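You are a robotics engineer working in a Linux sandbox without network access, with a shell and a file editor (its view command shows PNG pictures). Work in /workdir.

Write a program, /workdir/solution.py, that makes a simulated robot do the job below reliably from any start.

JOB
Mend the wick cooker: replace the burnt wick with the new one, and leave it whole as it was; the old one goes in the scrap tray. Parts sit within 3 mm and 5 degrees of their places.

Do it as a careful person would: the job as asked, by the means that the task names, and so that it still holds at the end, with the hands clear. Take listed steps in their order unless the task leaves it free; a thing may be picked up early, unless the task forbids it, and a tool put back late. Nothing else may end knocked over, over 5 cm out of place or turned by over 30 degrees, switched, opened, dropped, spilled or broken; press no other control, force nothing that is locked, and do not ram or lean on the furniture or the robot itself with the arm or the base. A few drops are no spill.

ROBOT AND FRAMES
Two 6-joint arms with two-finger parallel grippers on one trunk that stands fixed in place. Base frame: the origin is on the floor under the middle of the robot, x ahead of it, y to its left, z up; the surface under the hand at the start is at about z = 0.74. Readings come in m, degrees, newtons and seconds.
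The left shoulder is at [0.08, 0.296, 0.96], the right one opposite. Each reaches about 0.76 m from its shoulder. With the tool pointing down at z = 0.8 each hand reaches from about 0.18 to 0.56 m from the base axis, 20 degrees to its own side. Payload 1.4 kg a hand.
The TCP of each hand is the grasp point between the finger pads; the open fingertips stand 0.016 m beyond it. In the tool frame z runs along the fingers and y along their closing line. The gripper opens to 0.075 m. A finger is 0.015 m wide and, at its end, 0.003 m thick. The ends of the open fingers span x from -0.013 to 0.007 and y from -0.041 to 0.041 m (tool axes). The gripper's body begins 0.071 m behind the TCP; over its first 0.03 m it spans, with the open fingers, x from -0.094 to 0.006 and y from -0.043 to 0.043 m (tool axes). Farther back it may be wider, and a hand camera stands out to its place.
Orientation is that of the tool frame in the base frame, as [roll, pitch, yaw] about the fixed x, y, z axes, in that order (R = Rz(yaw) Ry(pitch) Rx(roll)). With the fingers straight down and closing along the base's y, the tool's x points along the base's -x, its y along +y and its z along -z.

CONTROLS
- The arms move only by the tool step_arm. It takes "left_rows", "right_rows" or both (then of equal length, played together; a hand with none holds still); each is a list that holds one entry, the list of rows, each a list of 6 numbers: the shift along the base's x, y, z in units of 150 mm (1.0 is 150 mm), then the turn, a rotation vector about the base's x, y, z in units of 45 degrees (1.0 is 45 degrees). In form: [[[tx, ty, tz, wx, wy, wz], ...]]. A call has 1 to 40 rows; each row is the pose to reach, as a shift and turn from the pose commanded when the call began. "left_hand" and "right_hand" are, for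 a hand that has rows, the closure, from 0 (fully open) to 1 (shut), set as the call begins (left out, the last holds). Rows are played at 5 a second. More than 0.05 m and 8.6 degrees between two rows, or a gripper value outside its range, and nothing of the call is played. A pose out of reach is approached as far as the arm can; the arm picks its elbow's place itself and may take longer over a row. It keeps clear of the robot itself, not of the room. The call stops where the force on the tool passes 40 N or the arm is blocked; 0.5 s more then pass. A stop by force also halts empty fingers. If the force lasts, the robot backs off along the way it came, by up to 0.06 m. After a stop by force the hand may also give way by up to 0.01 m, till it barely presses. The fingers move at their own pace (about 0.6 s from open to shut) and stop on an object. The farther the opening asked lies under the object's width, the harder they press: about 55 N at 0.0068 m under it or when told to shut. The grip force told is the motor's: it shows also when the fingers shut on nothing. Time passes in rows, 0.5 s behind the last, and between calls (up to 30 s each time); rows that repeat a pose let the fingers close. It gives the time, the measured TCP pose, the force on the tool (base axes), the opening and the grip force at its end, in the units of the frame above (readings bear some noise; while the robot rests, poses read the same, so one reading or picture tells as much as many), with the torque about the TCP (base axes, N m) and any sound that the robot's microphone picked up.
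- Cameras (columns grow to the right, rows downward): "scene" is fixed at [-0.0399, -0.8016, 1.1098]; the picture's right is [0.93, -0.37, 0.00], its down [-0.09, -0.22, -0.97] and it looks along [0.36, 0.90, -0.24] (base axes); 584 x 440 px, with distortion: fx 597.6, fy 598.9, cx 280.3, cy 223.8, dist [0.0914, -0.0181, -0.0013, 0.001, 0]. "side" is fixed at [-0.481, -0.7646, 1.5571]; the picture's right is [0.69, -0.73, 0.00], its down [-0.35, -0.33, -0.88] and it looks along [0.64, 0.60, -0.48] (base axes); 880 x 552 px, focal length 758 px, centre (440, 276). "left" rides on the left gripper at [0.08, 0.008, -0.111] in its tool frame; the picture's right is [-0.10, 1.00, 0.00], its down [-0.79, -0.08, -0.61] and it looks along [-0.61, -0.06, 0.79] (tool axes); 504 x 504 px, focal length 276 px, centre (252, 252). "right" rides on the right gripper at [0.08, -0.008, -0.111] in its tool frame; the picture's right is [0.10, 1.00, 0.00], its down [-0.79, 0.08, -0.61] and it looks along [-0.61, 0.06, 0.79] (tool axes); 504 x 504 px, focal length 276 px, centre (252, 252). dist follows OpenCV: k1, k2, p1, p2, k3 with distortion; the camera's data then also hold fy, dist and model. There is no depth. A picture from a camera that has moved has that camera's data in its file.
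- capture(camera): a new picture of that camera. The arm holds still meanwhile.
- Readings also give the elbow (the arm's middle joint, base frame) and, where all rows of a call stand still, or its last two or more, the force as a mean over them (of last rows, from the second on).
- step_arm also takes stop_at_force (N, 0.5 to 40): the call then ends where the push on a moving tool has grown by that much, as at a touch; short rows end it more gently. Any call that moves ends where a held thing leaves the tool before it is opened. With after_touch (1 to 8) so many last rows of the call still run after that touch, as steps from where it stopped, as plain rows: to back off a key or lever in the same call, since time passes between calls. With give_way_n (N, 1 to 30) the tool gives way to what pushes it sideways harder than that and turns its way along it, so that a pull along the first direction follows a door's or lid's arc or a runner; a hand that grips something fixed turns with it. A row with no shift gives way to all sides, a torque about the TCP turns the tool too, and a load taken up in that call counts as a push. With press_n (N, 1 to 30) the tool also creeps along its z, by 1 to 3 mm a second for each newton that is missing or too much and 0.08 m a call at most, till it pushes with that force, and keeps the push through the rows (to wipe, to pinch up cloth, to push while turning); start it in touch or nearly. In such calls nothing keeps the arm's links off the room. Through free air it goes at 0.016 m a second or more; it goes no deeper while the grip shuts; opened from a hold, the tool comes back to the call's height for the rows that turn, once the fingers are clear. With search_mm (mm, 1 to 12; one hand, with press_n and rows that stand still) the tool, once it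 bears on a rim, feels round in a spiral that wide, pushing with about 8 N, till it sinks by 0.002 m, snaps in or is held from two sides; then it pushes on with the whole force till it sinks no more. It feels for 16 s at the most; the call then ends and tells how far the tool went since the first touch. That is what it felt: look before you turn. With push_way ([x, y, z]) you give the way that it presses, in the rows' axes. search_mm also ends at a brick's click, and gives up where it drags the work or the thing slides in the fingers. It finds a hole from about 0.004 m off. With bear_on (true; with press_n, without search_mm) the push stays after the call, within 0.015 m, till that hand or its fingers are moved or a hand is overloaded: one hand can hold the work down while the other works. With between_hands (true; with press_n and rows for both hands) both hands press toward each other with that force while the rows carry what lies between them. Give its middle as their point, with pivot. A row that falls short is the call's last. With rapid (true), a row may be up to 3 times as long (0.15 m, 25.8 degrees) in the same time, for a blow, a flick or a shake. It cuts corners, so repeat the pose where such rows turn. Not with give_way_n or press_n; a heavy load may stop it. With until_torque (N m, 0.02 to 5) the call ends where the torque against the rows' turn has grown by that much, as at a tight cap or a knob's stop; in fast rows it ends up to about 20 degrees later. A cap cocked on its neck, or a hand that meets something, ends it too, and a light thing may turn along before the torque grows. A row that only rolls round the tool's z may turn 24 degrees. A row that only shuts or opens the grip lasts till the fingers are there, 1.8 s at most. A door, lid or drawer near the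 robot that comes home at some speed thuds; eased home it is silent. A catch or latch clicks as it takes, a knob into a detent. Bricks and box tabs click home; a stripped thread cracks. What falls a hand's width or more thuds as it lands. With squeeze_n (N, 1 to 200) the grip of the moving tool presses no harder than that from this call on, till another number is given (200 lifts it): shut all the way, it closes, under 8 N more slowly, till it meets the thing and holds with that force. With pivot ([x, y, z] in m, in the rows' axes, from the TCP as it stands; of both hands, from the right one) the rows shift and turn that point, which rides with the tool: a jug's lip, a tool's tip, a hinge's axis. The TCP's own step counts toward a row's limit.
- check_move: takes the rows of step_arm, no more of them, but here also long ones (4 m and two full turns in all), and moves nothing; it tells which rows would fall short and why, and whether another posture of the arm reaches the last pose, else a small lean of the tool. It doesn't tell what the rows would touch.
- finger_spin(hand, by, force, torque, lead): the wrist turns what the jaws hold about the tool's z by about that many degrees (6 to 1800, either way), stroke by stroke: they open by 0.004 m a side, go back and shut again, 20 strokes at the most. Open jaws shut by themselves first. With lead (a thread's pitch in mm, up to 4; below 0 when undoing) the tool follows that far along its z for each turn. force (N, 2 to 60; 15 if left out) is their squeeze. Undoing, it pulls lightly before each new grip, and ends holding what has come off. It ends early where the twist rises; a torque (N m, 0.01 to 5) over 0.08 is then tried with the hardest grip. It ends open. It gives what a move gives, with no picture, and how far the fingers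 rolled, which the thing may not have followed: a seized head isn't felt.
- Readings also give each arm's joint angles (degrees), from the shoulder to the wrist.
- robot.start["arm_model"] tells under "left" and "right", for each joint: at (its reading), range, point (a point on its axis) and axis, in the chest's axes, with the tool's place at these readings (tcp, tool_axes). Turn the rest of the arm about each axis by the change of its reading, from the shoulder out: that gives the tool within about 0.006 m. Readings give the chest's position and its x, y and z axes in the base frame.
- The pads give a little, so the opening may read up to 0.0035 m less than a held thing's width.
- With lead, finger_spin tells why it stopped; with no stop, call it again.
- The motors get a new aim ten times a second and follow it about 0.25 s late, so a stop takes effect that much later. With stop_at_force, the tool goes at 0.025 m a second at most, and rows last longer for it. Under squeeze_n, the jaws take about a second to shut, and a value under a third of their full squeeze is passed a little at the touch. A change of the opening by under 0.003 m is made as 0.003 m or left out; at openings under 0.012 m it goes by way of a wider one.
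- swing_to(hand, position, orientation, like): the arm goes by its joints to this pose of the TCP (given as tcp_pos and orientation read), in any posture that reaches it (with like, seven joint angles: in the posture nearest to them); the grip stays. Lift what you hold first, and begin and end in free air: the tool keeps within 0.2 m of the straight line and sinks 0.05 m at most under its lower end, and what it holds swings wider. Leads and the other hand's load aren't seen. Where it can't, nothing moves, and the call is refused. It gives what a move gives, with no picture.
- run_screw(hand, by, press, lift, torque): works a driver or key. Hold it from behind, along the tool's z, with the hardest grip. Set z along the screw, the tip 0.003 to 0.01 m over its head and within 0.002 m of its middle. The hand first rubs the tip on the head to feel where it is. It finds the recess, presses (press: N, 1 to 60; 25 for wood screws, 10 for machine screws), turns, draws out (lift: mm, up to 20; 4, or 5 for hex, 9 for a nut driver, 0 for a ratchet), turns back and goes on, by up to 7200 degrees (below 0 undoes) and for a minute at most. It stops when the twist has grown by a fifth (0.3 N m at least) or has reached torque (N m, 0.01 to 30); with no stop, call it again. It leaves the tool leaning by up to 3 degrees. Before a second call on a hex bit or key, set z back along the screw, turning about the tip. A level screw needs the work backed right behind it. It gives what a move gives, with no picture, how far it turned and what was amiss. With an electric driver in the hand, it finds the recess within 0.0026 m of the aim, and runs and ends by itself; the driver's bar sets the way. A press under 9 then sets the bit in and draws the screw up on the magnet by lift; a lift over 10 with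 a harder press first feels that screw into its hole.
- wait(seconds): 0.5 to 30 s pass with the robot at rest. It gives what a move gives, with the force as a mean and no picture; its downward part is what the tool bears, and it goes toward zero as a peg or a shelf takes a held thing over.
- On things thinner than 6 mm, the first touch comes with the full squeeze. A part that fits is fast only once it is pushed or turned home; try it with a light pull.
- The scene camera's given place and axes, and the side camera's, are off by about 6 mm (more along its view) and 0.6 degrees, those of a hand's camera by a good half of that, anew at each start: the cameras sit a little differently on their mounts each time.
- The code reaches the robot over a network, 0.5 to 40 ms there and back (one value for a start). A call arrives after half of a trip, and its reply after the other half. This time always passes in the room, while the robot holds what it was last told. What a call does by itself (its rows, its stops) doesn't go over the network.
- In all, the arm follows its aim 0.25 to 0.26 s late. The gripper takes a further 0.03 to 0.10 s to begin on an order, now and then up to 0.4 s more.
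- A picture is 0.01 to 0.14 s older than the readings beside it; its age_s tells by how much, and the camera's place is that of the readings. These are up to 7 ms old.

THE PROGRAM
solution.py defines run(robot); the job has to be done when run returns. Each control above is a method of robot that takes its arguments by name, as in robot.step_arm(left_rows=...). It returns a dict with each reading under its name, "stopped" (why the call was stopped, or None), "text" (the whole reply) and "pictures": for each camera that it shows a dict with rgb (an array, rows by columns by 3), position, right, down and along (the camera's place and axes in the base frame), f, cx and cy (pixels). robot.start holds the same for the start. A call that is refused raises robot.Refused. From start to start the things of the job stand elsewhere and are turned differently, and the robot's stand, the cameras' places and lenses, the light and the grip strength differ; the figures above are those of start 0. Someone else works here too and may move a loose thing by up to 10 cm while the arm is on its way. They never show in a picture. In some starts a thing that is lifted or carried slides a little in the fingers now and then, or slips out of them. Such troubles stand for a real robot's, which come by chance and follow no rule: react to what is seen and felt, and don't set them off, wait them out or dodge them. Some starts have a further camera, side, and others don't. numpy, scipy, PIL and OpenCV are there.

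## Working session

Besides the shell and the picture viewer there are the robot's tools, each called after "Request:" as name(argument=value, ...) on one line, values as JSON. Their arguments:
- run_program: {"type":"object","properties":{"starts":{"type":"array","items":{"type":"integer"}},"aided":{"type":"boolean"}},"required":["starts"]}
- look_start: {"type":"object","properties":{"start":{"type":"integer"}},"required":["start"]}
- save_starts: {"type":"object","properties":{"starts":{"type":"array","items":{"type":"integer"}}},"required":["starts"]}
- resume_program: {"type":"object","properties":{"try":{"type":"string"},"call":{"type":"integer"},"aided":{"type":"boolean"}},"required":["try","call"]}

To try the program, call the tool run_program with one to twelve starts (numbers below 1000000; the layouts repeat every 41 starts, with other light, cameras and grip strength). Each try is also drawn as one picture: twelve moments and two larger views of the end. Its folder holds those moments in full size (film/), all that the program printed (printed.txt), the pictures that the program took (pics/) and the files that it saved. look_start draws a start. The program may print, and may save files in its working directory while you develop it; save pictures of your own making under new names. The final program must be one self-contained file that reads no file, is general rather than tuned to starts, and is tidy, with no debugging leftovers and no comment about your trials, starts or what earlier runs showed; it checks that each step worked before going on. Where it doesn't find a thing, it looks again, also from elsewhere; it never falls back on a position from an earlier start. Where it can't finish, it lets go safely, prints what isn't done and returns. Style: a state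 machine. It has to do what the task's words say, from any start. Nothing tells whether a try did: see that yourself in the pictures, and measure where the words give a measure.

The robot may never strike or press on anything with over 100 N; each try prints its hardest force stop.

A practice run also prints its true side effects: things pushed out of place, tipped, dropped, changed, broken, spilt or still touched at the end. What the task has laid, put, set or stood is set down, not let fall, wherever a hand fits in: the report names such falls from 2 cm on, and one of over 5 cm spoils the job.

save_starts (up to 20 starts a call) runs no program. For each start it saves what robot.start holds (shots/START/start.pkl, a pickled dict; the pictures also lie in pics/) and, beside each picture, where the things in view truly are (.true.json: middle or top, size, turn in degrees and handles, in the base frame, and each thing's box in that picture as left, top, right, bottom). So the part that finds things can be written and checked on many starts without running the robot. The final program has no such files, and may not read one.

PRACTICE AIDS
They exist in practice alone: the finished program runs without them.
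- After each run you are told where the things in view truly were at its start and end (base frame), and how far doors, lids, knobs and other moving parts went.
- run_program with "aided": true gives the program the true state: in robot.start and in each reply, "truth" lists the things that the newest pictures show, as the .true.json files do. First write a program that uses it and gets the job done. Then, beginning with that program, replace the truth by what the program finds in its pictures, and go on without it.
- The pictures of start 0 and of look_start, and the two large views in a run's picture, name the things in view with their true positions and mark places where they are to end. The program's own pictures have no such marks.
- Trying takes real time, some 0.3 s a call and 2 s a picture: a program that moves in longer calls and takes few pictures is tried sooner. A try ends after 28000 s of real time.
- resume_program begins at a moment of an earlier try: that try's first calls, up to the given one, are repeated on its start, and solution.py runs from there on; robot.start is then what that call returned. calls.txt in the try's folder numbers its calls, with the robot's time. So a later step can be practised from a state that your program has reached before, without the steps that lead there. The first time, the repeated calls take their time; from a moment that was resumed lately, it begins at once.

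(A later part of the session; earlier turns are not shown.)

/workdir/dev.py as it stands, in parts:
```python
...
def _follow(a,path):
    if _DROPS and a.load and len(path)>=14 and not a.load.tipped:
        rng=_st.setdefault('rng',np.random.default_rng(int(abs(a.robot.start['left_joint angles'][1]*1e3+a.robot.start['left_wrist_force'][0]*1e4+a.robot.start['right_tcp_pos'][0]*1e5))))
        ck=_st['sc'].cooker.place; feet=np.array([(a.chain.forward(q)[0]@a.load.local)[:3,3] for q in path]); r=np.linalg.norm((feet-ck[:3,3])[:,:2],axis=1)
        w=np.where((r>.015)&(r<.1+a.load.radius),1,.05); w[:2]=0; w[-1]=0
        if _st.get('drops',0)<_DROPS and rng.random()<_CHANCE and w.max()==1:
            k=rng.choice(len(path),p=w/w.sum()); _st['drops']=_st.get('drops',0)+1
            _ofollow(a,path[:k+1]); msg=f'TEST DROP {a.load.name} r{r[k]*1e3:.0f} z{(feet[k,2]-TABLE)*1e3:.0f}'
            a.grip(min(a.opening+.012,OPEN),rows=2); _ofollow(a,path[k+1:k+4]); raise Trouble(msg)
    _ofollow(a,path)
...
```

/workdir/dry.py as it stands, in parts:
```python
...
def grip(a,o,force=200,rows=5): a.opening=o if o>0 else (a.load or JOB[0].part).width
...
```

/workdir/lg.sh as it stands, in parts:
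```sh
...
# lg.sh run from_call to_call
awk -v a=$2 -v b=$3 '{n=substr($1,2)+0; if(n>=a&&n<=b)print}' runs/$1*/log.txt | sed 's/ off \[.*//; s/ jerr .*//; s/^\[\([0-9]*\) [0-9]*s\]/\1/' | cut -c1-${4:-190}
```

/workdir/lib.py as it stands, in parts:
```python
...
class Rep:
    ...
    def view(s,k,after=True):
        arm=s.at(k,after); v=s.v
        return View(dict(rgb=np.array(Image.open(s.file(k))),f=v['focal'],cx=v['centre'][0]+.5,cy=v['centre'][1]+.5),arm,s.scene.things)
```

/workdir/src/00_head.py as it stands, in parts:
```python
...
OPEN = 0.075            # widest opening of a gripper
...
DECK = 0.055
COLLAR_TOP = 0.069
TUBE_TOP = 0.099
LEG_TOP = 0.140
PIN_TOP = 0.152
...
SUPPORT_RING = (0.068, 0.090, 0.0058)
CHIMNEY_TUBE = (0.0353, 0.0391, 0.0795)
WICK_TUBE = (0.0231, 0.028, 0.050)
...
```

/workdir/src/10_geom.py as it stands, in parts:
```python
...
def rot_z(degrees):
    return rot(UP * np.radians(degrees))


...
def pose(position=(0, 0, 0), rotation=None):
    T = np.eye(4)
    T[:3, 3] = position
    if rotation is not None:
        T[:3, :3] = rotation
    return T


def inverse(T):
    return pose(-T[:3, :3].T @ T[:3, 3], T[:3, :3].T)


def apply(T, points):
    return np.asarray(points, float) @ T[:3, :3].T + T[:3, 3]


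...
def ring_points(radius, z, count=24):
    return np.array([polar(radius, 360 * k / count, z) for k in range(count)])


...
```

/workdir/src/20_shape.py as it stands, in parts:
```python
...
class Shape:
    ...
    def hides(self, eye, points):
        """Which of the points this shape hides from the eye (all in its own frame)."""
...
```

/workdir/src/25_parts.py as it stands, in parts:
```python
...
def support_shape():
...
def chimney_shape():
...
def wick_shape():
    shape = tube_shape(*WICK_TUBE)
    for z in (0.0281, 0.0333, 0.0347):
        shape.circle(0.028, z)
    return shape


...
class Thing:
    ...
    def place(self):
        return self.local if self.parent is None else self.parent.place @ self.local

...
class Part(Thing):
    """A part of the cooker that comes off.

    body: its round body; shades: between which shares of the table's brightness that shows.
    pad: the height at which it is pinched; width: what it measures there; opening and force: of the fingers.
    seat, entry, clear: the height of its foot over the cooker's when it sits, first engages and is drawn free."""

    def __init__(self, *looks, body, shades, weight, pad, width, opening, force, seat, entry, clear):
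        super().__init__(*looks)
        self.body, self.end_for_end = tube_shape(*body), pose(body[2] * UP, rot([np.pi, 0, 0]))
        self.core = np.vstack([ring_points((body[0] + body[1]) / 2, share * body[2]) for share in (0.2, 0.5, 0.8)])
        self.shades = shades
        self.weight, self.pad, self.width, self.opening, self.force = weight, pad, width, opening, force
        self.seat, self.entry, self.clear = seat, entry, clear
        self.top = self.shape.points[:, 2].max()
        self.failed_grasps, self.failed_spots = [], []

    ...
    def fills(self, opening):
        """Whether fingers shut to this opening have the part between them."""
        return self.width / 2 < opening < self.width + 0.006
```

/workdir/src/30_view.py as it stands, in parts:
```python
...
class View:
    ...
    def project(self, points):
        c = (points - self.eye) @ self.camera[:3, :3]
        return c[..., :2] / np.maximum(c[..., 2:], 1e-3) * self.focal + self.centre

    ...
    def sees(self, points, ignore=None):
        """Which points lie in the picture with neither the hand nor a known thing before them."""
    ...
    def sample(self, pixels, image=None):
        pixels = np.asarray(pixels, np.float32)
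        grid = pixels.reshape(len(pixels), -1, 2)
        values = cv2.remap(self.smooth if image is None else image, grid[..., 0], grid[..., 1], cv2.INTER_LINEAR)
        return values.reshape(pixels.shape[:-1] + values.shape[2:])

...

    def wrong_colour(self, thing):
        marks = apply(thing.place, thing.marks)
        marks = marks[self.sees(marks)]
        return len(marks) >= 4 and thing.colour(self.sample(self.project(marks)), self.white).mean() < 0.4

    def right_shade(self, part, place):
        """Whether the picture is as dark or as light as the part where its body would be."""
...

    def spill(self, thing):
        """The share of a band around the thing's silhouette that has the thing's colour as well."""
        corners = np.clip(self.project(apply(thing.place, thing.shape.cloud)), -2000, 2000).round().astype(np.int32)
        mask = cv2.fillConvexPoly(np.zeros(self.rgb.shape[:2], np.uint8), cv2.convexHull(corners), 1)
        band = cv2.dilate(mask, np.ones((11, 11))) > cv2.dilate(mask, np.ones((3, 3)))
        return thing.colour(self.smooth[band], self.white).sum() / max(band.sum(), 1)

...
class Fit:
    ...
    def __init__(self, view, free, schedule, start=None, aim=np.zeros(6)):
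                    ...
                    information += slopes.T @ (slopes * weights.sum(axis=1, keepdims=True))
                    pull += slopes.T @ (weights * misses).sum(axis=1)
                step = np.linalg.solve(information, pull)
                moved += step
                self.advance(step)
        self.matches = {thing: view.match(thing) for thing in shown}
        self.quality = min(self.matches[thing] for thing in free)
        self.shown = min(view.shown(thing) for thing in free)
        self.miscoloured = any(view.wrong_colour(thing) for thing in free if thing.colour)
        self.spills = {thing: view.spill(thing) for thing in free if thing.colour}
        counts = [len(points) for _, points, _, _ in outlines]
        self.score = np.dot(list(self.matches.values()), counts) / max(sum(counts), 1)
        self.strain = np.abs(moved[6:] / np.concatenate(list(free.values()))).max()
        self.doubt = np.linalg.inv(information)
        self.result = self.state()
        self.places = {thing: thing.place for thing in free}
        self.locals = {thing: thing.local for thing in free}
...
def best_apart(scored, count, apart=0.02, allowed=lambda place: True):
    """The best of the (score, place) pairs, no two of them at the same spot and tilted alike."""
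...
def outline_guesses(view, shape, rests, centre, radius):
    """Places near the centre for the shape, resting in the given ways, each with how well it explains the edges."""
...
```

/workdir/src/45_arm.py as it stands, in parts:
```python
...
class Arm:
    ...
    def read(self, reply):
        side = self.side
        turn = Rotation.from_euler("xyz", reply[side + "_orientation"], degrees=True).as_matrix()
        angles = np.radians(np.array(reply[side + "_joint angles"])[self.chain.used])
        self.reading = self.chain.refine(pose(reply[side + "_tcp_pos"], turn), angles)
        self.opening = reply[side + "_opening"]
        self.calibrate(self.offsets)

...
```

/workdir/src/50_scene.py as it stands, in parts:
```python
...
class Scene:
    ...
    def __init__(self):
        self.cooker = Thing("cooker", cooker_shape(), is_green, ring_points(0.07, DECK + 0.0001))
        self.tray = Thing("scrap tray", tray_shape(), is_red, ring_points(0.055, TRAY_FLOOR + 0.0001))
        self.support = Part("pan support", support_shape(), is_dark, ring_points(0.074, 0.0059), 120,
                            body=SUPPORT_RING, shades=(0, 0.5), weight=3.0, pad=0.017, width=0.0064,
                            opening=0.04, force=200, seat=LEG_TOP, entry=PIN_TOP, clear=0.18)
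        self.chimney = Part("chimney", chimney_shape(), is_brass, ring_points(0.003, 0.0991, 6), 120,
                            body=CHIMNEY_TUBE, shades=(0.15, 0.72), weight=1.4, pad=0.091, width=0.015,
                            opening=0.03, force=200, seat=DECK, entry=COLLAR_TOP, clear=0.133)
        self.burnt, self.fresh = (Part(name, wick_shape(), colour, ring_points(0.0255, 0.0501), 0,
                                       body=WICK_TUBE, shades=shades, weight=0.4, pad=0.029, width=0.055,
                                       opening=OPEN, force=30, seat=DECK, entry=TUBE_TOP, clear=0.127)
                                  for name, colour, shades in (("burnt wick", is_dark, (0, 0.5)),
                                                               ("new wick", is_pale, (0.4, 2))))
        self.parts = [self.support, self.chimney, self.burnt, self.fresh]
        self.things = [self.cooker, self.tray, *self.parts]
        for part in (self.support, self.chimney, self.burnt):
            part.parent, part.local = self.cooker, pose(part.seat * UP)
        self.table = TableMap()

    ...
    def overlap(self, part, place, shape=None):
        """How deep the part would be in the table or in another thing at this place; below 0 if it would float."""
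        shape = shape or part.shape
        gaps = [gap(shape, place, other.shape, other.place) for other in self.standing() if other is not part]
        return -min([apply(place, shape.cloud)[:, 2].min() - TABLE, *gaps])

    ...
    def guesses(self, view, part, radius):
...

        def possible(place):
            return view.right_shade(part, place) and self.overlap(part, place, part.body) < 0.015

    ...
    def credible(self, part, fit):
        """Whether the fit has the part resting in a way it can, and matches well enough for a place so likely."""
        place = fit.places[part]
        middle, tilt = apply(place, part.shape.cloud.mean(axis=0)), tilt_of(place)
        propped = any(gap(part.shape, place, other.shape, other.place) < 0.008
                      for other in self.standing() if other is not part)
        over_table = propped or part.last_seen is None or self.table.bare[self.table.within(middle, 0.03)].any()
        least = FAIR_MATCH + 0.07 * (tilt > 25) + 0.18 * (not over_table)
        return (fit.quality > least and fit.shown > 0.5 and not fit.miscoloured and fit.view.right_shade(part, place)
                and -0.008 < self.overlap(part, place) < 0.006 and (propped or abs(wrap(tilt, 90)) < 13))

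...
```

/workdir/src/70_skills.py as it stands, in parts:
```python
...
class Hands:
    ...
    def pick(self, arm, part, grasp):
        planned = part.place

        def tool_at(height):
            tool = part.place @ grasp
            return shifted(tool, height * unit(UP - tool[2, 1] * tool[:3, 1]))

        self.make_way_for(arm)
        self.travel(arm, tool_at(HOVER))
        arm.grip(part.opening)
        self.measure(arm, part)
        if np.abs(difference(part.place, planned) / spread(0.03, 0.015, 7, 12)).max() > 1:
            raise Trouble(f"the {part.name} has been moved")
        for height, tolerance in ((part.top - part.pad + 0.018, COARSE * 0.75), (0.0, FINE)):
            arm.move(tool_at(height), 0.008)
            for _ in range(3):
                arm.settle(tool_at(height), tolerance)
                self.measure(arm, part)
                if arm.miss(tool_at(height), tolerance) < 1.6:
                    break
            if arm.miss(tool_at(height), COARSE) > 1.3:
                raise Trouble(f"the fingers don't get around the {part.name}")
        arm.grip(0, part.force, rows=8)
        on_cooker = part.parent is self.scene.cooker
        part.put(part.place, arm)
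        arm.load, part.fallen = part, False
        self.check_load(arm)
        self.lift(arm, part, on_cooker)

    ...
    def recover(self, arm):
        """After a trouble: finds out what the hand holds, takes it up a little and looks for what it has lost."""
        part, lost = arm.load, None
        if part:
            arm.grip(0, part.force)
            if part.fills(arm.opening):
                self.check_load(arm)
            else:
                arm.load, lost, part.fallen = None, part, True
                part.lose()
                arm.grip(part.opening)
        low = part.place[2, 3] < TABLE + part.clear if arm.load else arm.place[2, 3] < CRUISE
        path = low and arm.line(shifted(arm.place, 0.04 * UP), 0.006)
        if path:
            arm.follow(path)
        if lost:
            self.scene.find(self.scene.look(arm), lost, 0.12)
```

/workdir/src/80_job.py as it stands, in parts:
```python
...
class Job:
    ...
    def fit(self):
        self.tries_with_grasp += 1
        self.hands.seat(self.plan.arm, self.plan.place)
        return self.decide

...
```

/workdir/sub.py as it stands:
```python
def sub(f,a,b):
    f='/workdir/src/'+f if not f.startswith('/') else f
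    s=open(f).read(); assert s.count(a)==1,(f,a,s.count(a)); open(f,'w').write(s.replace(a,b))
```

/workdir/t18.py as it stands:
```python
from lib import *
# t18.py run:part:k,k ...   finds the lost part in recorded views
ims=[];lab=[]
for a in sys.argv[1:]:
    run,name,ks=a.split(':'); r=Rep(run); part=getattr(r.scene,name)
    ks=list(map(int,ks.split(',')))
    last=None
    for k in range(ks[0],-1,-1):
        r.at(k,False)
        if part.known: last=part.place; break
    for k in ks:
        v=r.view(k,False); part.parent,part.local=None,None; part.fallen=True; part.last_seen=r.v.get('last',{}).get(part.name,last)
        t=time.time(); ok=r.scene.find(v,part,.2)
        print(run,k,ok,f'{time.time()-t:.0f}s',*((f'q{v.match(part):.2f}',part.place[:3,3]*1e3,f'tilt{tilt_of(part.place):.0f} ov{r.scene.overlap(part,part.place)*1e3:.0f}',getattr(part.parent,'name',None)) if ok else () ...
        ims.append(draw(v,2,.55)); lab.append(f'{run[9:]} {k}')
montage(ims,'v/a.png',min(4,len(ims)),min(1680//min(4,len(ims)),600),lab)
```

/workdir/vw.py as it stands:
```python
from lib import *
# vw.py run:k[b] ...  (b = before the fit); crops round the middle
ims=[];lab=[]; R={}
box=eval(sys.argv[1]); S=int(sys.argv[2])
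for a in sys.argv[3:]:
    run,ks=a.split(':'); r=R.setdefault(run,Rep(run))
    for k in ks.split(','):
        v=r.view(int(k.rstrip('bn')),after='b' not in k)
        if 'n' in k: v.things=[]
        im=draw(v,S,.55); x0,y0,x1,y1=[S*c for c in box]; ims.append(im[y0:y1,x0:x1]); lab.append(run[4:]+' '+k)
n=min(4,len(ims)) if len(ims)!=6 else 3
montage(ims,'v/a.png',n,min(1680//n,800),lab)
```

Request:
run_program(starts=[261,263,264,265,266,271,274,277])

```text
start 261: the program ran to its end; ended at 1211 s after 295 calls; force stops 0; side effects: stove wick burnt was dropped, not set down; picture: runs/017_start261/film.png
truly, at the start (base frame, m): wick cooker middle [0.475, 0.311, 0.816], turned -106.0 degrees; new wick middle [0.508, 0.018, 0.765], turned 117.0 degrees; burner chimney middle [0.482, 0.309, 0.844], turned -106.0 degrees; pan support middle [0.483, 0.309, 0.897], turned -106.0 degrees; burnt wick middle [0.482, 0.309, 0.82], turned -106.0 degrees; stove scrap top [0.35, -0.08, 0.744], turned -90.0 degrees; scrap tray middle [0.35, -0.08, 0.754], turned -90.0 degrees
truly, at the end (base frame, m): wick cooker middle [0.475, 0.311, 0.816], turned -106.0 degrees; new wick middle [0.508, 0.018, 0.765], turned 117.0 degrees; burner chimney middle [0.33, 0.189, 0.789], turned -130.0 degrees; pan support middle [0.397, 0.539, 0.757], turned -55.0 degrees; burnt wick middle [0.412, 0.057, 0.768], turned 151.0 degrees; stove scrap top [0.35, -0.08, 0.744], turned -90.0 degrees
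set_down: TEST DROP burnt wick r71 z165
set_down: the burnt wick isn't between the fingers
find: the burnt wick can't be found
take: the burnt wick has been moved
take: the burnt wick isn't where it was
find: the burnt wick can't be found
find: the burnt wick can't be found
find: the burnt wick can't be found
find: the burnt wick can't be found
Not done: the pan support isn't in its place; the chimney isn't in its place; the burnt wick isn't in its place; the new wick isn't in its place
calls 295 looks 106 robot s 1210.6 real s 1593 cpu 536

start 263: the program ran to its end; ended at 614 s after 294 calls; force stops 0; side effects: none; picture: runs/017_start263/film.png
truly, at the start (base frame, m): wick cooker middle [0.446, 0.197, 0.816], turned -135.0 degrees; new wick middle [0.478, 0.001, 0.765], turned 30.0 degrees; burner chimney middle [0.451, 0.192, 0.844], turned -135.0 degrees; pan support middle [0.452, 0.192, 0.897], turned -135.0 degrees; burnt wick middle [0.451, 0.192, 0.82], turned -135.0 degrees; stove scrap top [0.35, -0.13, 0.744], turned -90.0 degrees; scrap tray middle [0.35, -0.13, 0.754], turned -90.0 degrees
truly, at the end (base frame, m): wick cooker middle [0.446, 0.197, 0.816], turned -135.0 degrees; new wick middle [0.451, 0.192, 0.82], turned 156.0 degrees; burner chimney middle [0.73, 0.427, 0.779], turned -49.0 degrees; pan support middle [0.397, 0.438, 0.757], turned -66.0 degrees; burnt wick middle [0.349, -0.13, 0.769], turned -176.0 degrees; stove scrap top [0.35, -0.13, 0.744], turned -90.0 degrees
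fit: TEST DROP new wick r34 z145
fit: the new wick isn't between the fingers
fit: TEST DROP chimney r109 z95
reconsider: there is no way to move the chimney
reconsider: there is no way to move the chimney
reconsider: there is no way to move the chimney
reconsider: there is no way to move the chimney
Not done: the pan support isn't in its place; the chimney isn't in its place
calls 294 looks 94 robot s 614.3 real s 788 cpu 102

start 264: the program ran to its end; ended at 985 s after 488 calls; force stops 0; side effects: none; picture: runs/017_start264/film.png
truly, at the start (base frame, m): wick cooker middle [0.478, 0.19, 0.816], turned -36.0 degrees; new wick middle [0.508, -0.035, 0.765], turned -139.0 degrees; burner chimney middle [0.482, 0.196, 0.844], turned -36.0 degrees; pan support middle [0.483, 0.197, 0.897], turned -36.0 degrees; burnt wick middle [0.482, 0.196, 0.82], turned -36.0 degrees; stove scrap top [0.4, -0.18, 0.744], turned -90.0 degrees; scrap tray middle [0.4, -0.18, 0.754], turned -90.0 degrees
truly, at the end (base frame, m): wick cooker middle [0.478, 0.19, 0.816], turned -36.0 degrees; new wick middle [0.482, 0.196, 0.82], turned -136.0 degrees; burner chimney middle [0.696, 0.438, 0.779], turned 17.0 degrees; pan support middle [0.446, 0.441, 0.757], turned -8.0 degrees; burnt wick middle [0.395, -0.182, 0.769], turned 119.0 degrees; stove scrap top [0.4, -0.18, 0.744], turned -90.0 degrees
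set_down: TEST DROP burnt wick r71 z152
set_down: the burnt wick isn't between the fingers
set_down: the right arm stopped in row 10 (right hand): the held thing left the tool; the commanded pose is now the measured one
fit: TEST DROP chimney r121 z81
take: the chimney isn't between the fingers
take: the left arm can't reach far enough
take: the chimney isn't between the fingers
take: the chimney isn't between the fingers
take: the chimney isn't between the fingers
take: the chimney has been moved
take: the chimney isn't between the fingers
take: the chimney isn't between the fingers
take: the chimney isn't between the fingers
take: the chimney isn't between the fingers
Not done: the pan support isn't in its place; the chimney isn't in its place
calls 488 looks 126 robot s 985.1 real s 1206 cpu 192

start 265: the program ran to its end; ended at 440 s after 207 calls; force stops 0; side effects: none; picture: runs/017_start265/film.png
truly, at the start (base frame, m): wick cooker middle [0.416, 0.264, 0.816], turned -53.0 degrees; new wick middle [0.52, 0.023, 0.765], turned 93.0 degrees; burner chimney middle [0.422, 0.268, 0.844], turned -53.0 degrees; pan support middle [0.423, 0.269, 0.897], turned -53.0 degrees; burnt wick middle [0.422, 0.268, 0.82], turned -53.0 degrees; stove scrap top [0.35, -0.03, 0.744], turned -90.0 degrees; scrap tray middle [0.35, -0.03, 0.754], turned -90.0 degrees
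truly, at the end (base frame, m): wick cooker middle [0.416, 0.264, 0.816], turned -53.0 degrees; new wick middle [0.568, 0.101, 0.765], turned -36.0 degrees; burner chimney middle [0.538, 0.412, 0.789], turned -38.0 degrees; pan support middle [0.417, 0.519, 0.757], turned 1.0 degrees; burnt wick middle [0.347, -0.031, 0.769], turned -117.0 degrees; stove scrap top [0.35, -0.03, 0.744], turned -90.0 degrees
take: the left arm stopped in row 14 (left hand): the held thing left the tool; the commanded pose is now the measured one
fit: TEST DROP new wick r94 z160
fit: the new wick isn't between the fingers
reconsider: there is no way to move the new wick
take: the new wick isn't where it was
take: the new wick isn't where it was
reconsider: there is no way to move the new wick
reconsider: there is no way to move the new wick
reconsider: there is no way to move the new wick
Not done: the pan support isn't in its place; the chimney isn't in its place; the new wick isn't in its place
calls 207 looks 58 robot s 439.8 real s 594 cpu 72

start 266: the program ran to its end; ended at 546 s after 309 calls; force stops 0; side effects: none; picture: runs/017_start266/film.png
truly, at the start (base frame, m): wick cooker middle [0.353, 0.26, 0.816], turned -93.0 degrees; new wick middle [0.482, 0.013, 0.765], turned 92.0 degrees; burner chimney middle [0.361, 0.259, 0.844], turned -93.0 degrees; pan support middle [0.361, 0.259, 0.897], turned -93.0 degrees; burnt wick middle [0.361, 0.259, 0.82], turned -93.0 degrees; stove scrap top [0.3, -0.03, 0.744], turned -90.0 degrees; scrap tray middle [0.3, -0.03, 0.754], turned -90.0 degrees; cooker leaflet middle [0.696, 0.255, 0.873], turned -86.0 degrees
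truly, at the end (base frame, m): wick cooker middle [0.353, 0.26, 0.816], turned -93.0 degrees; new wick middle [0.36, 0.259, 0.82], turned 99.0 degrees; burner chimney middle [0.359, 0.259, 0.844], turned -93.0 degrees; pan support middle [0.362, 0.259, 0.897], turned -93.0 degrees; burnt wick middle [0.297, -0.033, 0.769], turned 130.0 degrees; stove scrap top [0.3, -0.03, 0.744], turned -90.0 degrees
set_down: TEST DROP pan support r185 z81
set_down: TEST DROP burnt wick r125 z81
set_down: the burnt wick isn't between the fingers
take: the fingers don't get around the burnt wick
take: the burnt wick has been moved
The cooker has its new wick and is whole again; the burnt wick is in the scrap tray.
calls 309 looks 97 robot s 545.9 real s 673 cpu 51

start 271: the program ran to its end; ended at 873 s after 409 calls; force stops 0; side effects: none; picture: runs/017_start271/film.png
truly, at the start (base frame, m): wick cooker middle [0.429, 0.073, 0.816], turned -112.0 degrees; new wick middle [0.619, -0.18, 0.765], turned 61.0 degrees; burner chimney middle [0.435, 0.07, 0.844], turned -112.0 degrees; pan support middle [0.436, 0.07, 0.897], turned -112.0 degrees; burnt wick middle [0.435, 0.07, 0.82], turned -112.0 degrees; stove scrap top [0.4, -0.18, 0.744], turned -90.0 degrees; scrap tray middle [0.4, -0.18, 0.754], turned -90.0 degrees
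truly, at the end (base frame, m): wick cooker middle [0.429, 0.073, 0.816], turned -112.0 degrees; new wick middle [0.435, 0.07, 0.82], turned -103.0 degrees; burner chimney middle [0.435, 0.071, 0.844], turned -111.0 degrees; pan support middle [0.436, 0.07, 0.897], turned -112.0 degrees; burnt wick middle [0.396, -0.18, 0.769], turned -83.0 degrees; stove scrap top [0.4, -0.181, 0.744], turned -90.0 degrees; scrap tray middle [0.4, -0.181, 0.754], turned -90.0 degrees
set_down: TEST DROP burnt wick r41 z130
set_down: the burnt wick isn't between the fingers
reconsider: there is no way to move the burnt wick
fit: TEST DROP new wick r89 z131
fit: the new wick isn't between the fingers
set_down: the right hand has no clear way
The cooker has its new wick and is whole again; the burnt wick is in the scrap tray.
calls 409 looks 128 robot s 872.5 real s 1238 cpu 136

start 274: the program ran to its end; ended at 477 s after 250 calls; force stops 0; side effects: none; picture: runs/017_start274/film.png
truly, at the start (base frame, m): wick cooker middle [0.344, 0.127, 0.816], turned -49.0 degrees; new wick middle [0.475, -0.167, 0.765], turned 81.0 degrees; burner chimney middle [0.349, 0.132, 0.844], turned -49.0 degrees; pan support middle [0.35, 0.133, 0.897], turned -49.0 degrees; burnt wick middle [0.349, 0.132, 0.82], turned -49.0 degrees; stove scrap top [0.3, -0.18, 0.744], turned -90.0 degrees; scrap tray middle [0.3, -0.18, 0.754], turned -90.0 degrees
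truly, at the end (base frame, m): wick cooker middle [0.344, 0.127, 0.816], turned -49.0 degrees; new wick middle [0.35, 0.132, 0.82], turned 119.0 degrees; burner chimney middle [0.348, 0.133, 0.844], turned -49.0 degrees; pan support middle [0.349, 0.134, 0.897], turned -49.0 degrees; burnt wick middle [0.298, -0.177, 0.769], turned -66.0 degrees; stove scrap top [0.3, -0.18, 0.744], turned -90.0 degrees; scrap tray middle [0.3, -0.18, 0.754], turned -90.0 degrees
fit: TEST DROP chimney r144 z81
The cooker has its new wick and is whole again; the burnt wick is in the scrap tray.
calls 250 looks 78 robot s 477.2 real s 618 cpu 59

start 277: the program ran to its end; ended at 564 s after 164 calls; force stops 0; side effects: stove wick burnt was dropped, not set down; picture: runs/017_start277/film.png
truly, at the start (base frame, m): wick cooker middle [0.466, 0.261, 0.816], turned -39.0 degrees; new wick middle [0.547, 0.009, 0.765], turned -40.0 degrees; burner chimney middle [0.471, 0.267, 0.844], turned -39.0 degrees; pan support middle [0.471, 0.267, 0.897], turned -39.0 degrees; burnt wick middle [0.471, 0.267, 0.82], turned -39.0 degrees; stove scrap top [0.4, -0.13, 0.744], turned -90.0 degrees; scrap tray middle [0.4, -0.13, 0.754], turned -90.0 degrees
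truly, at the end (base frame, m): wick cooker middle [0.466, 0.261, 0.816], turned -39.0 degrees; new wick middle [0.547, 0.009, 0.765], turned -40.0 degrees; burner chimney middle [0.333, 0.133, 0.789], turned -87.0 degrees; pan support middle [0.425, 0.42, 0.787], turned -15.0 degrees; burnt wick middle [0.667, 0.085, 0.767], turned -179.0 degrees; stove scrap top [0.4, -0.13, 0.744], turned -90.0 degrees
set_down: TEST DROP pan support r153 z161
set_down: TEST DROP burnt wick r35 z155
set_down: the burnt wick isn't between the fingers
reconsider: there is no way to move the burnt wick
take: the burnt wick isn't where it was
take: the left arm can't reach far enough
take: the burnt wick isn't where it was
take: the burnt wick isn't where it was
reconsider: there is no way to move the burnt wick
reconsider: there is no way to move the burnt wick
Not done: the pan support isn't in its place; the chimney isn't in its place; the burnt wick isn't in its place; the new wick isn't in its place
calls 164 looks 53 robot s 564.2 real s 762 cpu 222
```

```bash
cd /workdir && cat > ev.sh <<'EOF'
#!/bin/sh
# ev.sh run from to : condensed events
awk -v a=$2 -v b=$3 '{n=substr($1,2)+0; if(n>=a&&n<=b)print}' runs/$1*/log.txt | grep -v "follow\|settle\|pulse\|TEXT\|== recover\|fit cooker q[^|]*$" | sed -E 's/ off \[.*//; s/^\[([0-9]*) [0-9]*s\]/\1/; s/ d\[[^]]*\]//g; s/fit cooker[^|]*\|/fit/; s/\.[0-9]([] ])/\1/g; s/ +/ /g' | awk '/LOOK/{if(l)print l; l=$0; next} /fit/&&l{sub(/^[0-9]+ /,""); l=l " :" $0; next} {if(l)print l; l=""; print} END{if(l)print l}' | cut -c1-${4:-170}
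EOF
chmod +x ev.sh; grep -n "TEST" runs/017_start261/log.txt | cut -c1-60; ./ev.sh 017_start261 85 200 | head -64
```

```text
135:[89 160s] !!TROUBLE TEST DROP burnt wick r71 z165
85 LOOK 29 left [479 315 904] :fit burnt wick q0.70 REL[-0 2 127] tilt0 turn0.1
85 plan burnt wick left cost 0 lean 20 swing 0 to scrap tray [343 -74 744]
85 == set_down left scrap tray 
88 grip l 0.0671 -> 0.067
89 !!TROUBLE TEST DROP burnt wick r71 z165
90 grip l 0 -> 0.032
91 LOOK 30 left [463 223 932] :nofit ['burnt wick'] [0.2, 0.19, 0.18, 0.13, 0.12, 0.12]
91 plan burnt wick left cost 0 lean 20 swing 0 to scrap tray [343 -74 744]
91 == set_down left scrap tray 
95 LOOK 31 left [341 -72 836]
95 !!TROUBLE the burnt wick isn't between the fingers
96 grip l 0 -> 0.0007
97 grip l 0.075 -> 0.0749
99 LOOK 32 left [344 -74 876] :nofit []
99 == search burnt wick
103 LOOK 33 right [275 -118 1000] :nofit []
106 LOOK 34 left [301 -38 952] :nofit []
109 LOOK 35 right [326 -152 1000] :nofit []
112 LOOK 36 left [284 -77 951] :nofit []
114 LOOK 37 left [303 388 1029] :nofit []
116 LOOK 38 left [314 255 1028] :nofit []
118 LOOK 39 left [272 151 1029] :nofit []
120 LOOK 40 left [188 74 1032] :nofit []
123 LOOK 41 right [304 -387 1030] :nofit []
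125 LOOK 42 right [316 -253 1030] :nofit []
127 LOOK 43 right [272 -150 1028] :nofit []
129 LOOK 44 right [191 -72 1031] :nofit []
129 !!TROUBLE the burnt wick can't be found
129 == search burnt wick
131 LOOK 45 right [274 -118 998] :nofit []
134 LOOK 46 left [302 -37 952] :nofit []
137 LOOK 47 right [327 -154 998] :nofit []
140 LOOK 48 left [284 -78 953] :nofit []
142 LOOK 49 left [303 390 1030] :nofit []
144 LOOK 50 left [314 255 1029] :nofit []
146 LOOK 51 left [273 148 1030] :nofit []
148 LOOK 52 left [188 73 1030] :nofit []
151 LOOK 53 right [303 -388 1029] :nofit []
153 LOOK 54 right [316 -254 1030] :nofit []
155 LOOK 55 right [273 -148 1031] :fit burnt wick q0.57 at[451 238] -57 z129 tilt154
155 plan burnt wick right cost 17 lean 10 swing 80 to table [516 -220 768]
155 == pick right burnt wick 
158 grip r 0.075 -> 0.0749
159 LOOK 56 right [448 220 903] :nofit ['cooker', 'burnt wick'] [0.4, 0.4, 0.3, 0.22, 0.21, 0] :fit burnt wick q0.52 loc[79 -1 128] tilt168 turn108.8
159 !!TROUBLE the burnt wick has been moved
160 plan burnt wick left cost 20 lean 45 swing 80 to table [256 656 768]
160 == pick left burnt wick 
165 grip l 0.075 -> 0.0749
166 LOOK 57 left [440 244 894] :nofit ['cooker', 'burnt wick'] [0.27, 0.23, 0.18, 0.18, 0.17, 0.16] :nofit ['cooker', 'burnt wick'] [0.27, 0.26, 0.25, 0.23, 0.23, 0.22] :
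166 !!TROUBLE the burnt wick isn't where it was
167 == search burnt wick
169 LOOK 58 left [405 240 952] :nofit []
172 LOOK 59 right [357 126 955] :nofit []
175 LOOK 60 left [420 198 951] :nofit []
179 LOOK 61 right [484 11 962] :nofit []
183 LOOK 62 left [305 387 1031] :nofit []
185 LOOK 63 left [315 255 1030] :nofit []
187 LOOK 64 left [272 150 1028] :nofit []
189 LOOK 65 left [189 74 1032] :nofit []
192 LOOK 66 right [303 -387 1029] :nofit []
194 LOOK 67 right [317 -252 1032] :nofit []
196 LOOK 68 right [271 -149 1027] :nofit []
198 LOOK 69 right [189 -73 1031] :nofit []
198 !!TROUBLE the burnt wick can't be found
```

```bash
cd /workdir && python3 vw.py "(0,0,504,400)" 1 017_start261:33b,34b,35b,38b,39b,40b,43b,44b
```

```text
(no output)
```

View /workdir/v/a.png

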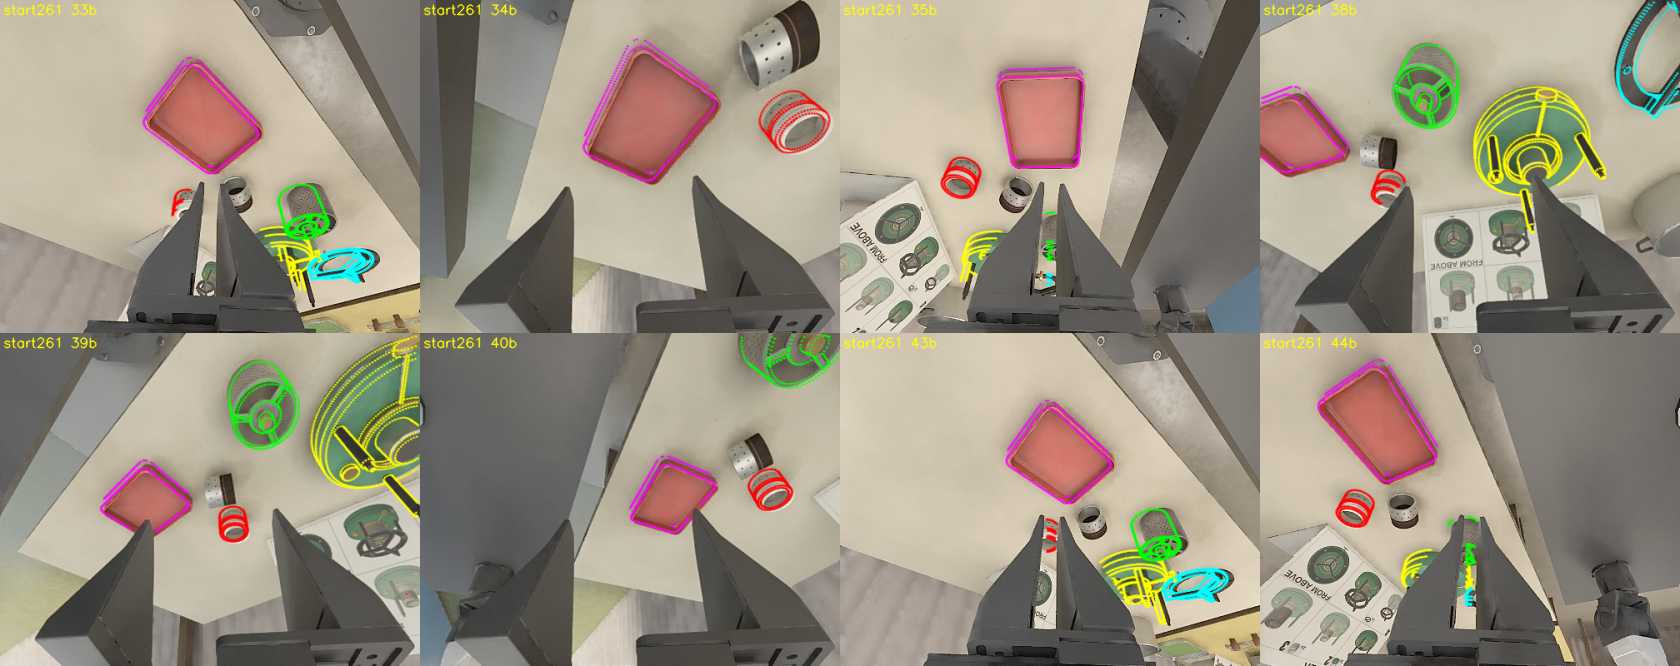

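```bash
cd /workdir && cat > /tmp/e10.py <<'EOF'
import sys; sys.path.insert(0,'/workdir')
from sub import sub
f='30_view.py'
s=open('src/'+f).read(); a=s.index('    def wrong_colour(self'); b=s.index('    def spill(self')
s=s[:a]+'''    def wrong_colour(self, thing, place):
        """Whether the picture lacks the thing's colour where its marks would show at this place."""
        marks = apply(place, thing.marks[~thing.shape.hides(apply(inverse(place), self.eye), thing.marks)])
        marks = marks[self.sees(marks, ignore=thing)]
        return len(marks) >= 4 and thing.colour(self.sample(self.project(marks)), self.white).mean() < 0.4

'''+s[b:]
open('src/'+f,'w').write(s)
sub(f,'view.wrong_colour(thing) for','view.wrong_colour(thing, thing.place) for')
f='25_parts.py'
sub(f,'''        self.core = np.vstack([ring_points((body[0] + body[1]) / 2, share * body[2]) for share in (0.2, 0.5, 0.8)])
        self.shades = shades
''','')
sub(f,'''body, shades, weight, pad,''','''body, weight, pad,''')
sub(f,'''    body: its round body; shades: between which shares of the table's brightness that shows.
''','')
f='50_scene.py'
sub(f,''' and fit.view.right_shade(part, place)''','')
s=open('src/'+f).read(); a=s.index('        self.support = Part('); b=s.index('        self.parts = [')
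s=s[:a]+'''        ring = np.vstack([ring_points(0.074, z) for z in (-0.0001, 0.0059)])
        knob = np.vstack([ring_points(0.003, 0.0991, 6), ring_points(0.0077, 0.092, 8)])
        cloth = np.vstack([ring_points(0.0255, 0.0501), ring_points(0.0281, 0.043)])
        self.support = Part("pan support", support_shape(), is_dark, ring, 120, body=SUPPORT_RING, weight=3.0,
                            pad=0.017, width=0.0064, opening=0.04, force=200, seat=LEG_TOP, entry=PIN_TOP, clear=0.18)
        self.chimney = Part("chimney", chimney_shape(), is_brass, knob, 120, body=CHIMNEY_TUBE, weight=1.4,
                            pad=0.091, width=0.015, opening=0.03, force=200, seat=DECK, entry=COLLAR_TOP, clear=0.133)
        self.burnt, self.fresh = (
            Part(name, wick_shape(), colour, cloth, 0, body=WICK_TUBE, weight=0.4,
                 pad=0.029, width=0.055, opening=OPEN, force=30, seat=DECK, entry=TUBE_TOP, clear=0.127)
            for name, colour in (("burnt wick", is_dark), ("new wick", is_pale)))
'''+s[b:]
a=s.index('        def possible(place):'); b=s.index('        if lost:\n            yield self.drop')
s=s[:a]+'''        def ends(place):
            """The ways round in which the part can be where its body is guessed."""
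            ways = [place, place @ part.end_for_end] if part is not self.support else [place]
            return [way for way in ways if (way[2, 2] > -0.7 or lost and not part.period)
                    and (part is self.chimney or not view.wrong_colour(part, way))]

        def batch(rests, around, reach, count):
            places = best_apart(outline_guesses(view, part.body, rests, around, reach), count,
                                allowed=lambda place: ends(place) and self.overlap(part, place, part.body) < 0.015)
            turns = range(0, 120, 15) if part is self.support else [0]
            return [way @ pose(rotation=rot_z(turn)) for place in places for way in ends(place) for turn in turns]

'''+s[b:]
open('src/'+f,'w').write(s)
sub('25_parts.py','return self.width / 2 < opening < self.width + 0.006','return max(self.width / 2, self.width - 0.012) < opening < self.width + 0.006')
sub('70_skills.py','''            arm.grip(0, part.force)
            if part.fills''','''            arm.grip(0, part.force, rows=8)
            if part.fills''')
sub('/workdir/dev.py','a.grip(min(a.opening+.012,OPEN),rows=2)','a.grip(min(a.opening+.008,OPEN),rows=2)')
EOF
python3 /tmp/e10.py
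(python3 t18.py 014_start215:support:14,15,18  014_start212:burnt:37,41 016_start254:support:14,15,16 > /tmp/a.txt) & python3 t18.py 017_start261:burnt:33,34,35,36,38,39,40,42,43,44,55 > /tmp/b.txt; wait; cat /tmp/a.txt /tmp/b.txt
```

```text
014_start215 14 True 20s q0.70 [456.88 202.15 816.95] tilt61 ov2 cooker
014_start215 15 True 19s q0.63 [456.77 201.4  817.04] tilt61 ov2 cooker
014_start215 18 True 22s q0.68 [457.22 202.62 818.83] tilt61 ov-0 cooker
014_start212 37 False 8s
014_start212 41 True 2s q0.58 [438.68 278.84 770.2 ] tilt62 ov-5 None
016_start254 14 False 15s
016_start254 15 False 16s
016_start254 16 True 20s q0.57 [359.68 137.13 872.45] tilt47 ov-2 cooker
017_start261 33 False 2s
017_start261 34 True 2s q0.79 [400.1   41.31 764.43] tilt89 ov4 None
017_start261 35 True 2s q0.71 [390.27  49.27 763.21] tilt88 ov4 None
017_start261 36 True 2s q0.78 [401.21  42.29 765.93] tilt89 ov1 None
017_start261 38 True 2s q0.72 [403.22  39.58 768.18] tilt90 ov-0 None
017_start261 39 True 2s q0.74 [402.04  40.06 768.35] tilt92 ov0 None
017_start261 40 True 2s q0.75 [400.44  38.66 767.47] tilt90 ov1 None
017_start261 42 True 2s q0.70 [393.51  47.83 763.77] tilt89 ov4 None
017_start261 43 True 2s q0.73 [401.07  44.76 761.75] tilt88 ov6 None
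017_start261 44 False 2s
017_start261 55 False 9s
```

```bash
cd /workdir && for r in 263 264 265 277; do echo == $r; grep "TEST" runs/017_start$r/log.txt | cut -c1-60; done; ./ev.sh 017_start265 135 200 | sed -n '/TEST/,$p' | head -24;  ./ev.sh 017_start263 200 300 | sed -n '/TEST DROP chim/,$p' | head -16
```

```text
== 263
[110 207s] !!TROUBLE TEST DROP new wick r34 z145
[266 489s] !!TROUBLE TEST DROP chimney r109 z95
== 264
[86 164s] !!TROUBLE TEST DROP burnt wick r71 z152
[281 562s] !!TROUBLE TEST DROP chimney r121 z81
== 265
[128 236s] !!TROUBLE TEST DROP new wick r94 z160
== 277
[37 75s] !!TROUBLE TEST DROP pan support r153 z161
[84 177s] !!TROUBLE TEST DROP burnt wick r35 z155
266 !!TROUBLE TEST DROP chimney r109 z95
267 grip l 0 -> 0.0
268 grip l 0.03 -> 0.03
269 LOOK 83 left [522 247 968] :nofit []
269 == search chimney
271 LOOK 84 left [446 246 988] :nofit []
274 LOOK 85 right [414 136 970] :nofit []
277 LOOK 86 left [444 165 975] :nofit []
279 LOOK 87 left [471 300 993] :nofit []
281 LOOK 88 left [304 388 1029] :nofit []
283 LOOK 89 left [315 255 1029] :fit chimney q0.72 at[693 416] -105 z37 tilt89
283 plan chimney NONE
283 !!TROUBLE there is no way to move the chimney
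283 == search chimney
285 LOOK 90 left [551 379 948] :fit chimney q0.68 at[692 418] -108 z37 tilt89
285 plan chimney NONE
```

```bash
cd /workdir && ./ev.sh 017_start264 281 345 | head -36; ./ev.sh 017_start265 128 175 | head -26; ./ev.sh 017_start277 37 50 | head -8;  ./ev.sh 017_start277 84 150 | head -32
```

```text
281 !!TROUBLE TEST DROP chimney r121 z81
282 grip l 0 -> 0.0
283 grip l 0.03 -> 0.0301
285 LOOK 81 left [451 313 964] :nofit []
285 == search chimney
287 LOOK 82 left [368 300 1004] :nofit []
290 LOOK 83 right [338 157 996] :nofit []
293 LOOK 84 left [405 244 999] :nofit []
295 LOOK 85 left [383 366 999] :fit chimney q0.70 at[690 466] -4 z41 tilt90
295 plan chimney left cost 30 lean 5 swing 75 to table [394 585 779]
295 == pick left chimney 
298 grip l 0.03 -> 0.0301
299 LOOK 86 left [677 365 814] :fit chimney q0.87 at[690 467] -2 z42 tilt90
301 LOOK 87 left [706 375 806] :fit chimney q0.75 at[690 467] -2 z41 tilt91
304 LOOK 88 left [721 382 786] :fit chimney q0.76 at[690 466] -3 z42 tilt90
305 grip l 0 -> 0.0
305 !!TROUBLE the chimney isn't between the fingers
306 grip l 0 -> 0.0
307 grip l 0.03 -> 0.0301
309 LOOK 89 left [721 383 822] :fit chimney q0.66 at[690 466] -11 z42 tilt90
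309 plan chimney left cost 32 lean 5 swing 75 to table [394 585 779]
309 == pick left chimney 
313 grip l 0.03 -> 0.0301
314 LOOK 90 left [686 366 829] :fit chimney q0.85 at[690 466] -10 z42 tilt91
316 LOOK 91 left [705 373 806] :fit chimney q0.78 at[689 468] -18 z42 tilt91
318 LOOK 92 left [707 377 811] :fit chimney q0.73 at[691 468] -19 z40 tilt90
318 !!TROUBLE the left arm can't reach far enough
319 plan chimney left cost 46 lean 5 swing 75 to table [394 585 779]
319 == pick left chimney 
322 grip l 0.03 -> 0.0301
323 LOOK 93 left [686 370 825] :fit chimney q0.85 at[690 468] -18 z42 tilt90
325 LOOK 94 left [705 376 806] :fit chimney q0.75 at[689 468] -18 z41 tilt91
335 LOOK 95 left [718 383 783] :fit chimney q0.78 at[683 467] -20 z41 tilt90
344 LOOK 96 left [713 382 783] :fit chimney q0.81 at[683 468] -21 z42 tilt90
128 !!TROUBLE TEST DROP new wick r94 z160
129 grip l 0 -> 0.0317
130 LOOK 43 left [482 222 928] :nofit ['new wick'] [0.28, 0.24, 0.24, 0.23, 0.22, 0.22]
130 plan new wick left cost 0 lean 20 swing 0 to cooker [430 267 794]
130 == seat left 
134 LOOK 44 left [427 266 905]
134 !!TROUBLE the new wick isn't between the fingers
135 grip l 0 -> 0.0
136 grip l 0.075 -> 0.0749
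138 LOOK 45 left [427 265 945] :fit new wick q0.52 at[544 370] -1 z27 tilt91
138 plan new wick NONE
138 !!TROUBLE there is no way to move the new wick
139 == search new wick
141 LOOK 46 left [490 352 948] :nofit []
145 LOOK 47 right [399 189 961] :fit new wick q0.55 at[375 319] -1 z178 tilt163
145 plan new wick left cost 16 lean 45 swing 80 to table [273 613 768]
145 == pick left new wick 
148 grip l 0.075 -> 0.0749
149 LOOK 48 left [363 318 955] :nofit ['cooker', 'new wick'] [0.29, 0.19, 0.18, 0.17, 0.16, 0.16] :nofit ['cooker', 'new wick'] [0.42, 0.23, 0.23, 0.19, 0.18, 0.18] :fit 
149 !!TROUBLE the new wick isn't where it was
149 plan new wick left cost 25 lean 45 swing 79 to table [290 595 740]
149 == pick left new wick 
152 grip l 0.075 -> 0.0749
153 LOOK 49 left [509 289 911] :nofit ['cooker', 'new wick'] [0.29, 0.25, 0.24, 0.24, 0.23, 0.23] :nofit ['cooker', 'new wick'] [0.24, 0.21, 0.13, 0.12, 0.11, 0.11] :fit 
153 !!TROUBLE the new wick isn't where it was
154 plan new wick right cost 14 lean 45 swing -80 to table [477 -268 768]
37 !!TROUBLE TEST DROP pan support r153 z161
38 grip l 0 -> 0.0
39 grip l 0.04 -> 0.04
41 LOOK 14 left [456 427 932] :nofit []
41 == search pan support
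44 LOOK 15 left [391 402 949] :fit pan support q0.66 at[437 416] 102 z30 tilt20
44 plan chimney left cost 2 lean 20 swing 0 to table [350 130 740]
44 == pick left chimney 
84 !!TROUBLE TEST DROP burnt wick r35 z155
85 grip l 0 -> 0.0317
86 LOOK 29 left [462 201 940] :nofit ['burnt wick'] [0.18, 0.18, 0.17, 0.17, 0.16, 0.16]
86 plan burnt wick left cost 0 lean 25 swing -0 to scrap tray [418 -124 744]
86 == set_down left scrap tray 
91 LOOK 30 left [417 -122 835]
91 !!TROUBLE the burnt wick isn't between the fingers
92 grip l 0 -> 0.0
93 grip l 0.075 -> 0.0749
95 LOOK 31 left [418 -123 876] :nofit []
95 == search burnt wick
101 LOOK 32 right [340 -156 998] :fit burnt wick q0.63 at[465 382] 44 z92 tilt151
101 plan burnt wick NONE
101 !!TROUBLE there is no way to move the burnt wick
101 == search burnt wick
104 LOOK 33 left [414 365 950] :nofit []
107 LOOK 34 right [336 185 954] :nofit []
111 LOOK 35 left [441 336 950] :fit burnt wick q0.59 at[446 269] 154 z152 tilt152
111 plan burnt wick left cost 27 lean 45 swing 80 to table [336 586 768]
111 == pick left burnt wick 
114 grip l 0.075 -> 0.0749
115 LOOK 36 left [447 274 916] :nofit ['cooker', 'burnt wick'] [0.31, 0.3, 0.27, 0.27, 0.26, 0.22] :nofit ['cooker', 'burnt wick'] [0.27, 0.18, 0.17, 0.17, 0.16, 0.16] :n
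115 !!TROUBLE the burnt wick isn't where it was
116 == search burnt wick
118 LOOK 37 left [395 267 951] :fit burnt wick q0.55 at[434 268] 144 z133 tilt144
118 plan burnt wick left cost 14 lean 50 swing -80 to table [389 654 768]
118 == pick left burnt wick 
120 grip l 0.075 -> 0.0749
121 LOOK 38 left [447 254 912] :fit burnt wick q0.47 loc[-33 -24 144] tilt145 turn-156.4
123 LOOK 39 left [458 259 908] :fit burnt wick q0.48 loc[-30 -22 144] tilt148 turn-158.3
126 LOOK 40 left [461 259 908] :nofit ['cooker', 'burnt wick'] [0.45, 0.44, 0.43, 0.43, 0.42, 0.41] :fit burnt wick q0.46 loc[-26 -24 146] tilt150 turn-113.8
126 !!TROUBLE the left arm can't reach far enough
```

```bash
cd /workdir && python3 vw.py "(0,0,504,400)" 1 017_start264:86,88,89 017_start265:45,47 017_start277:15,32,35,37,38,39,33
```

```text
(no output)
```

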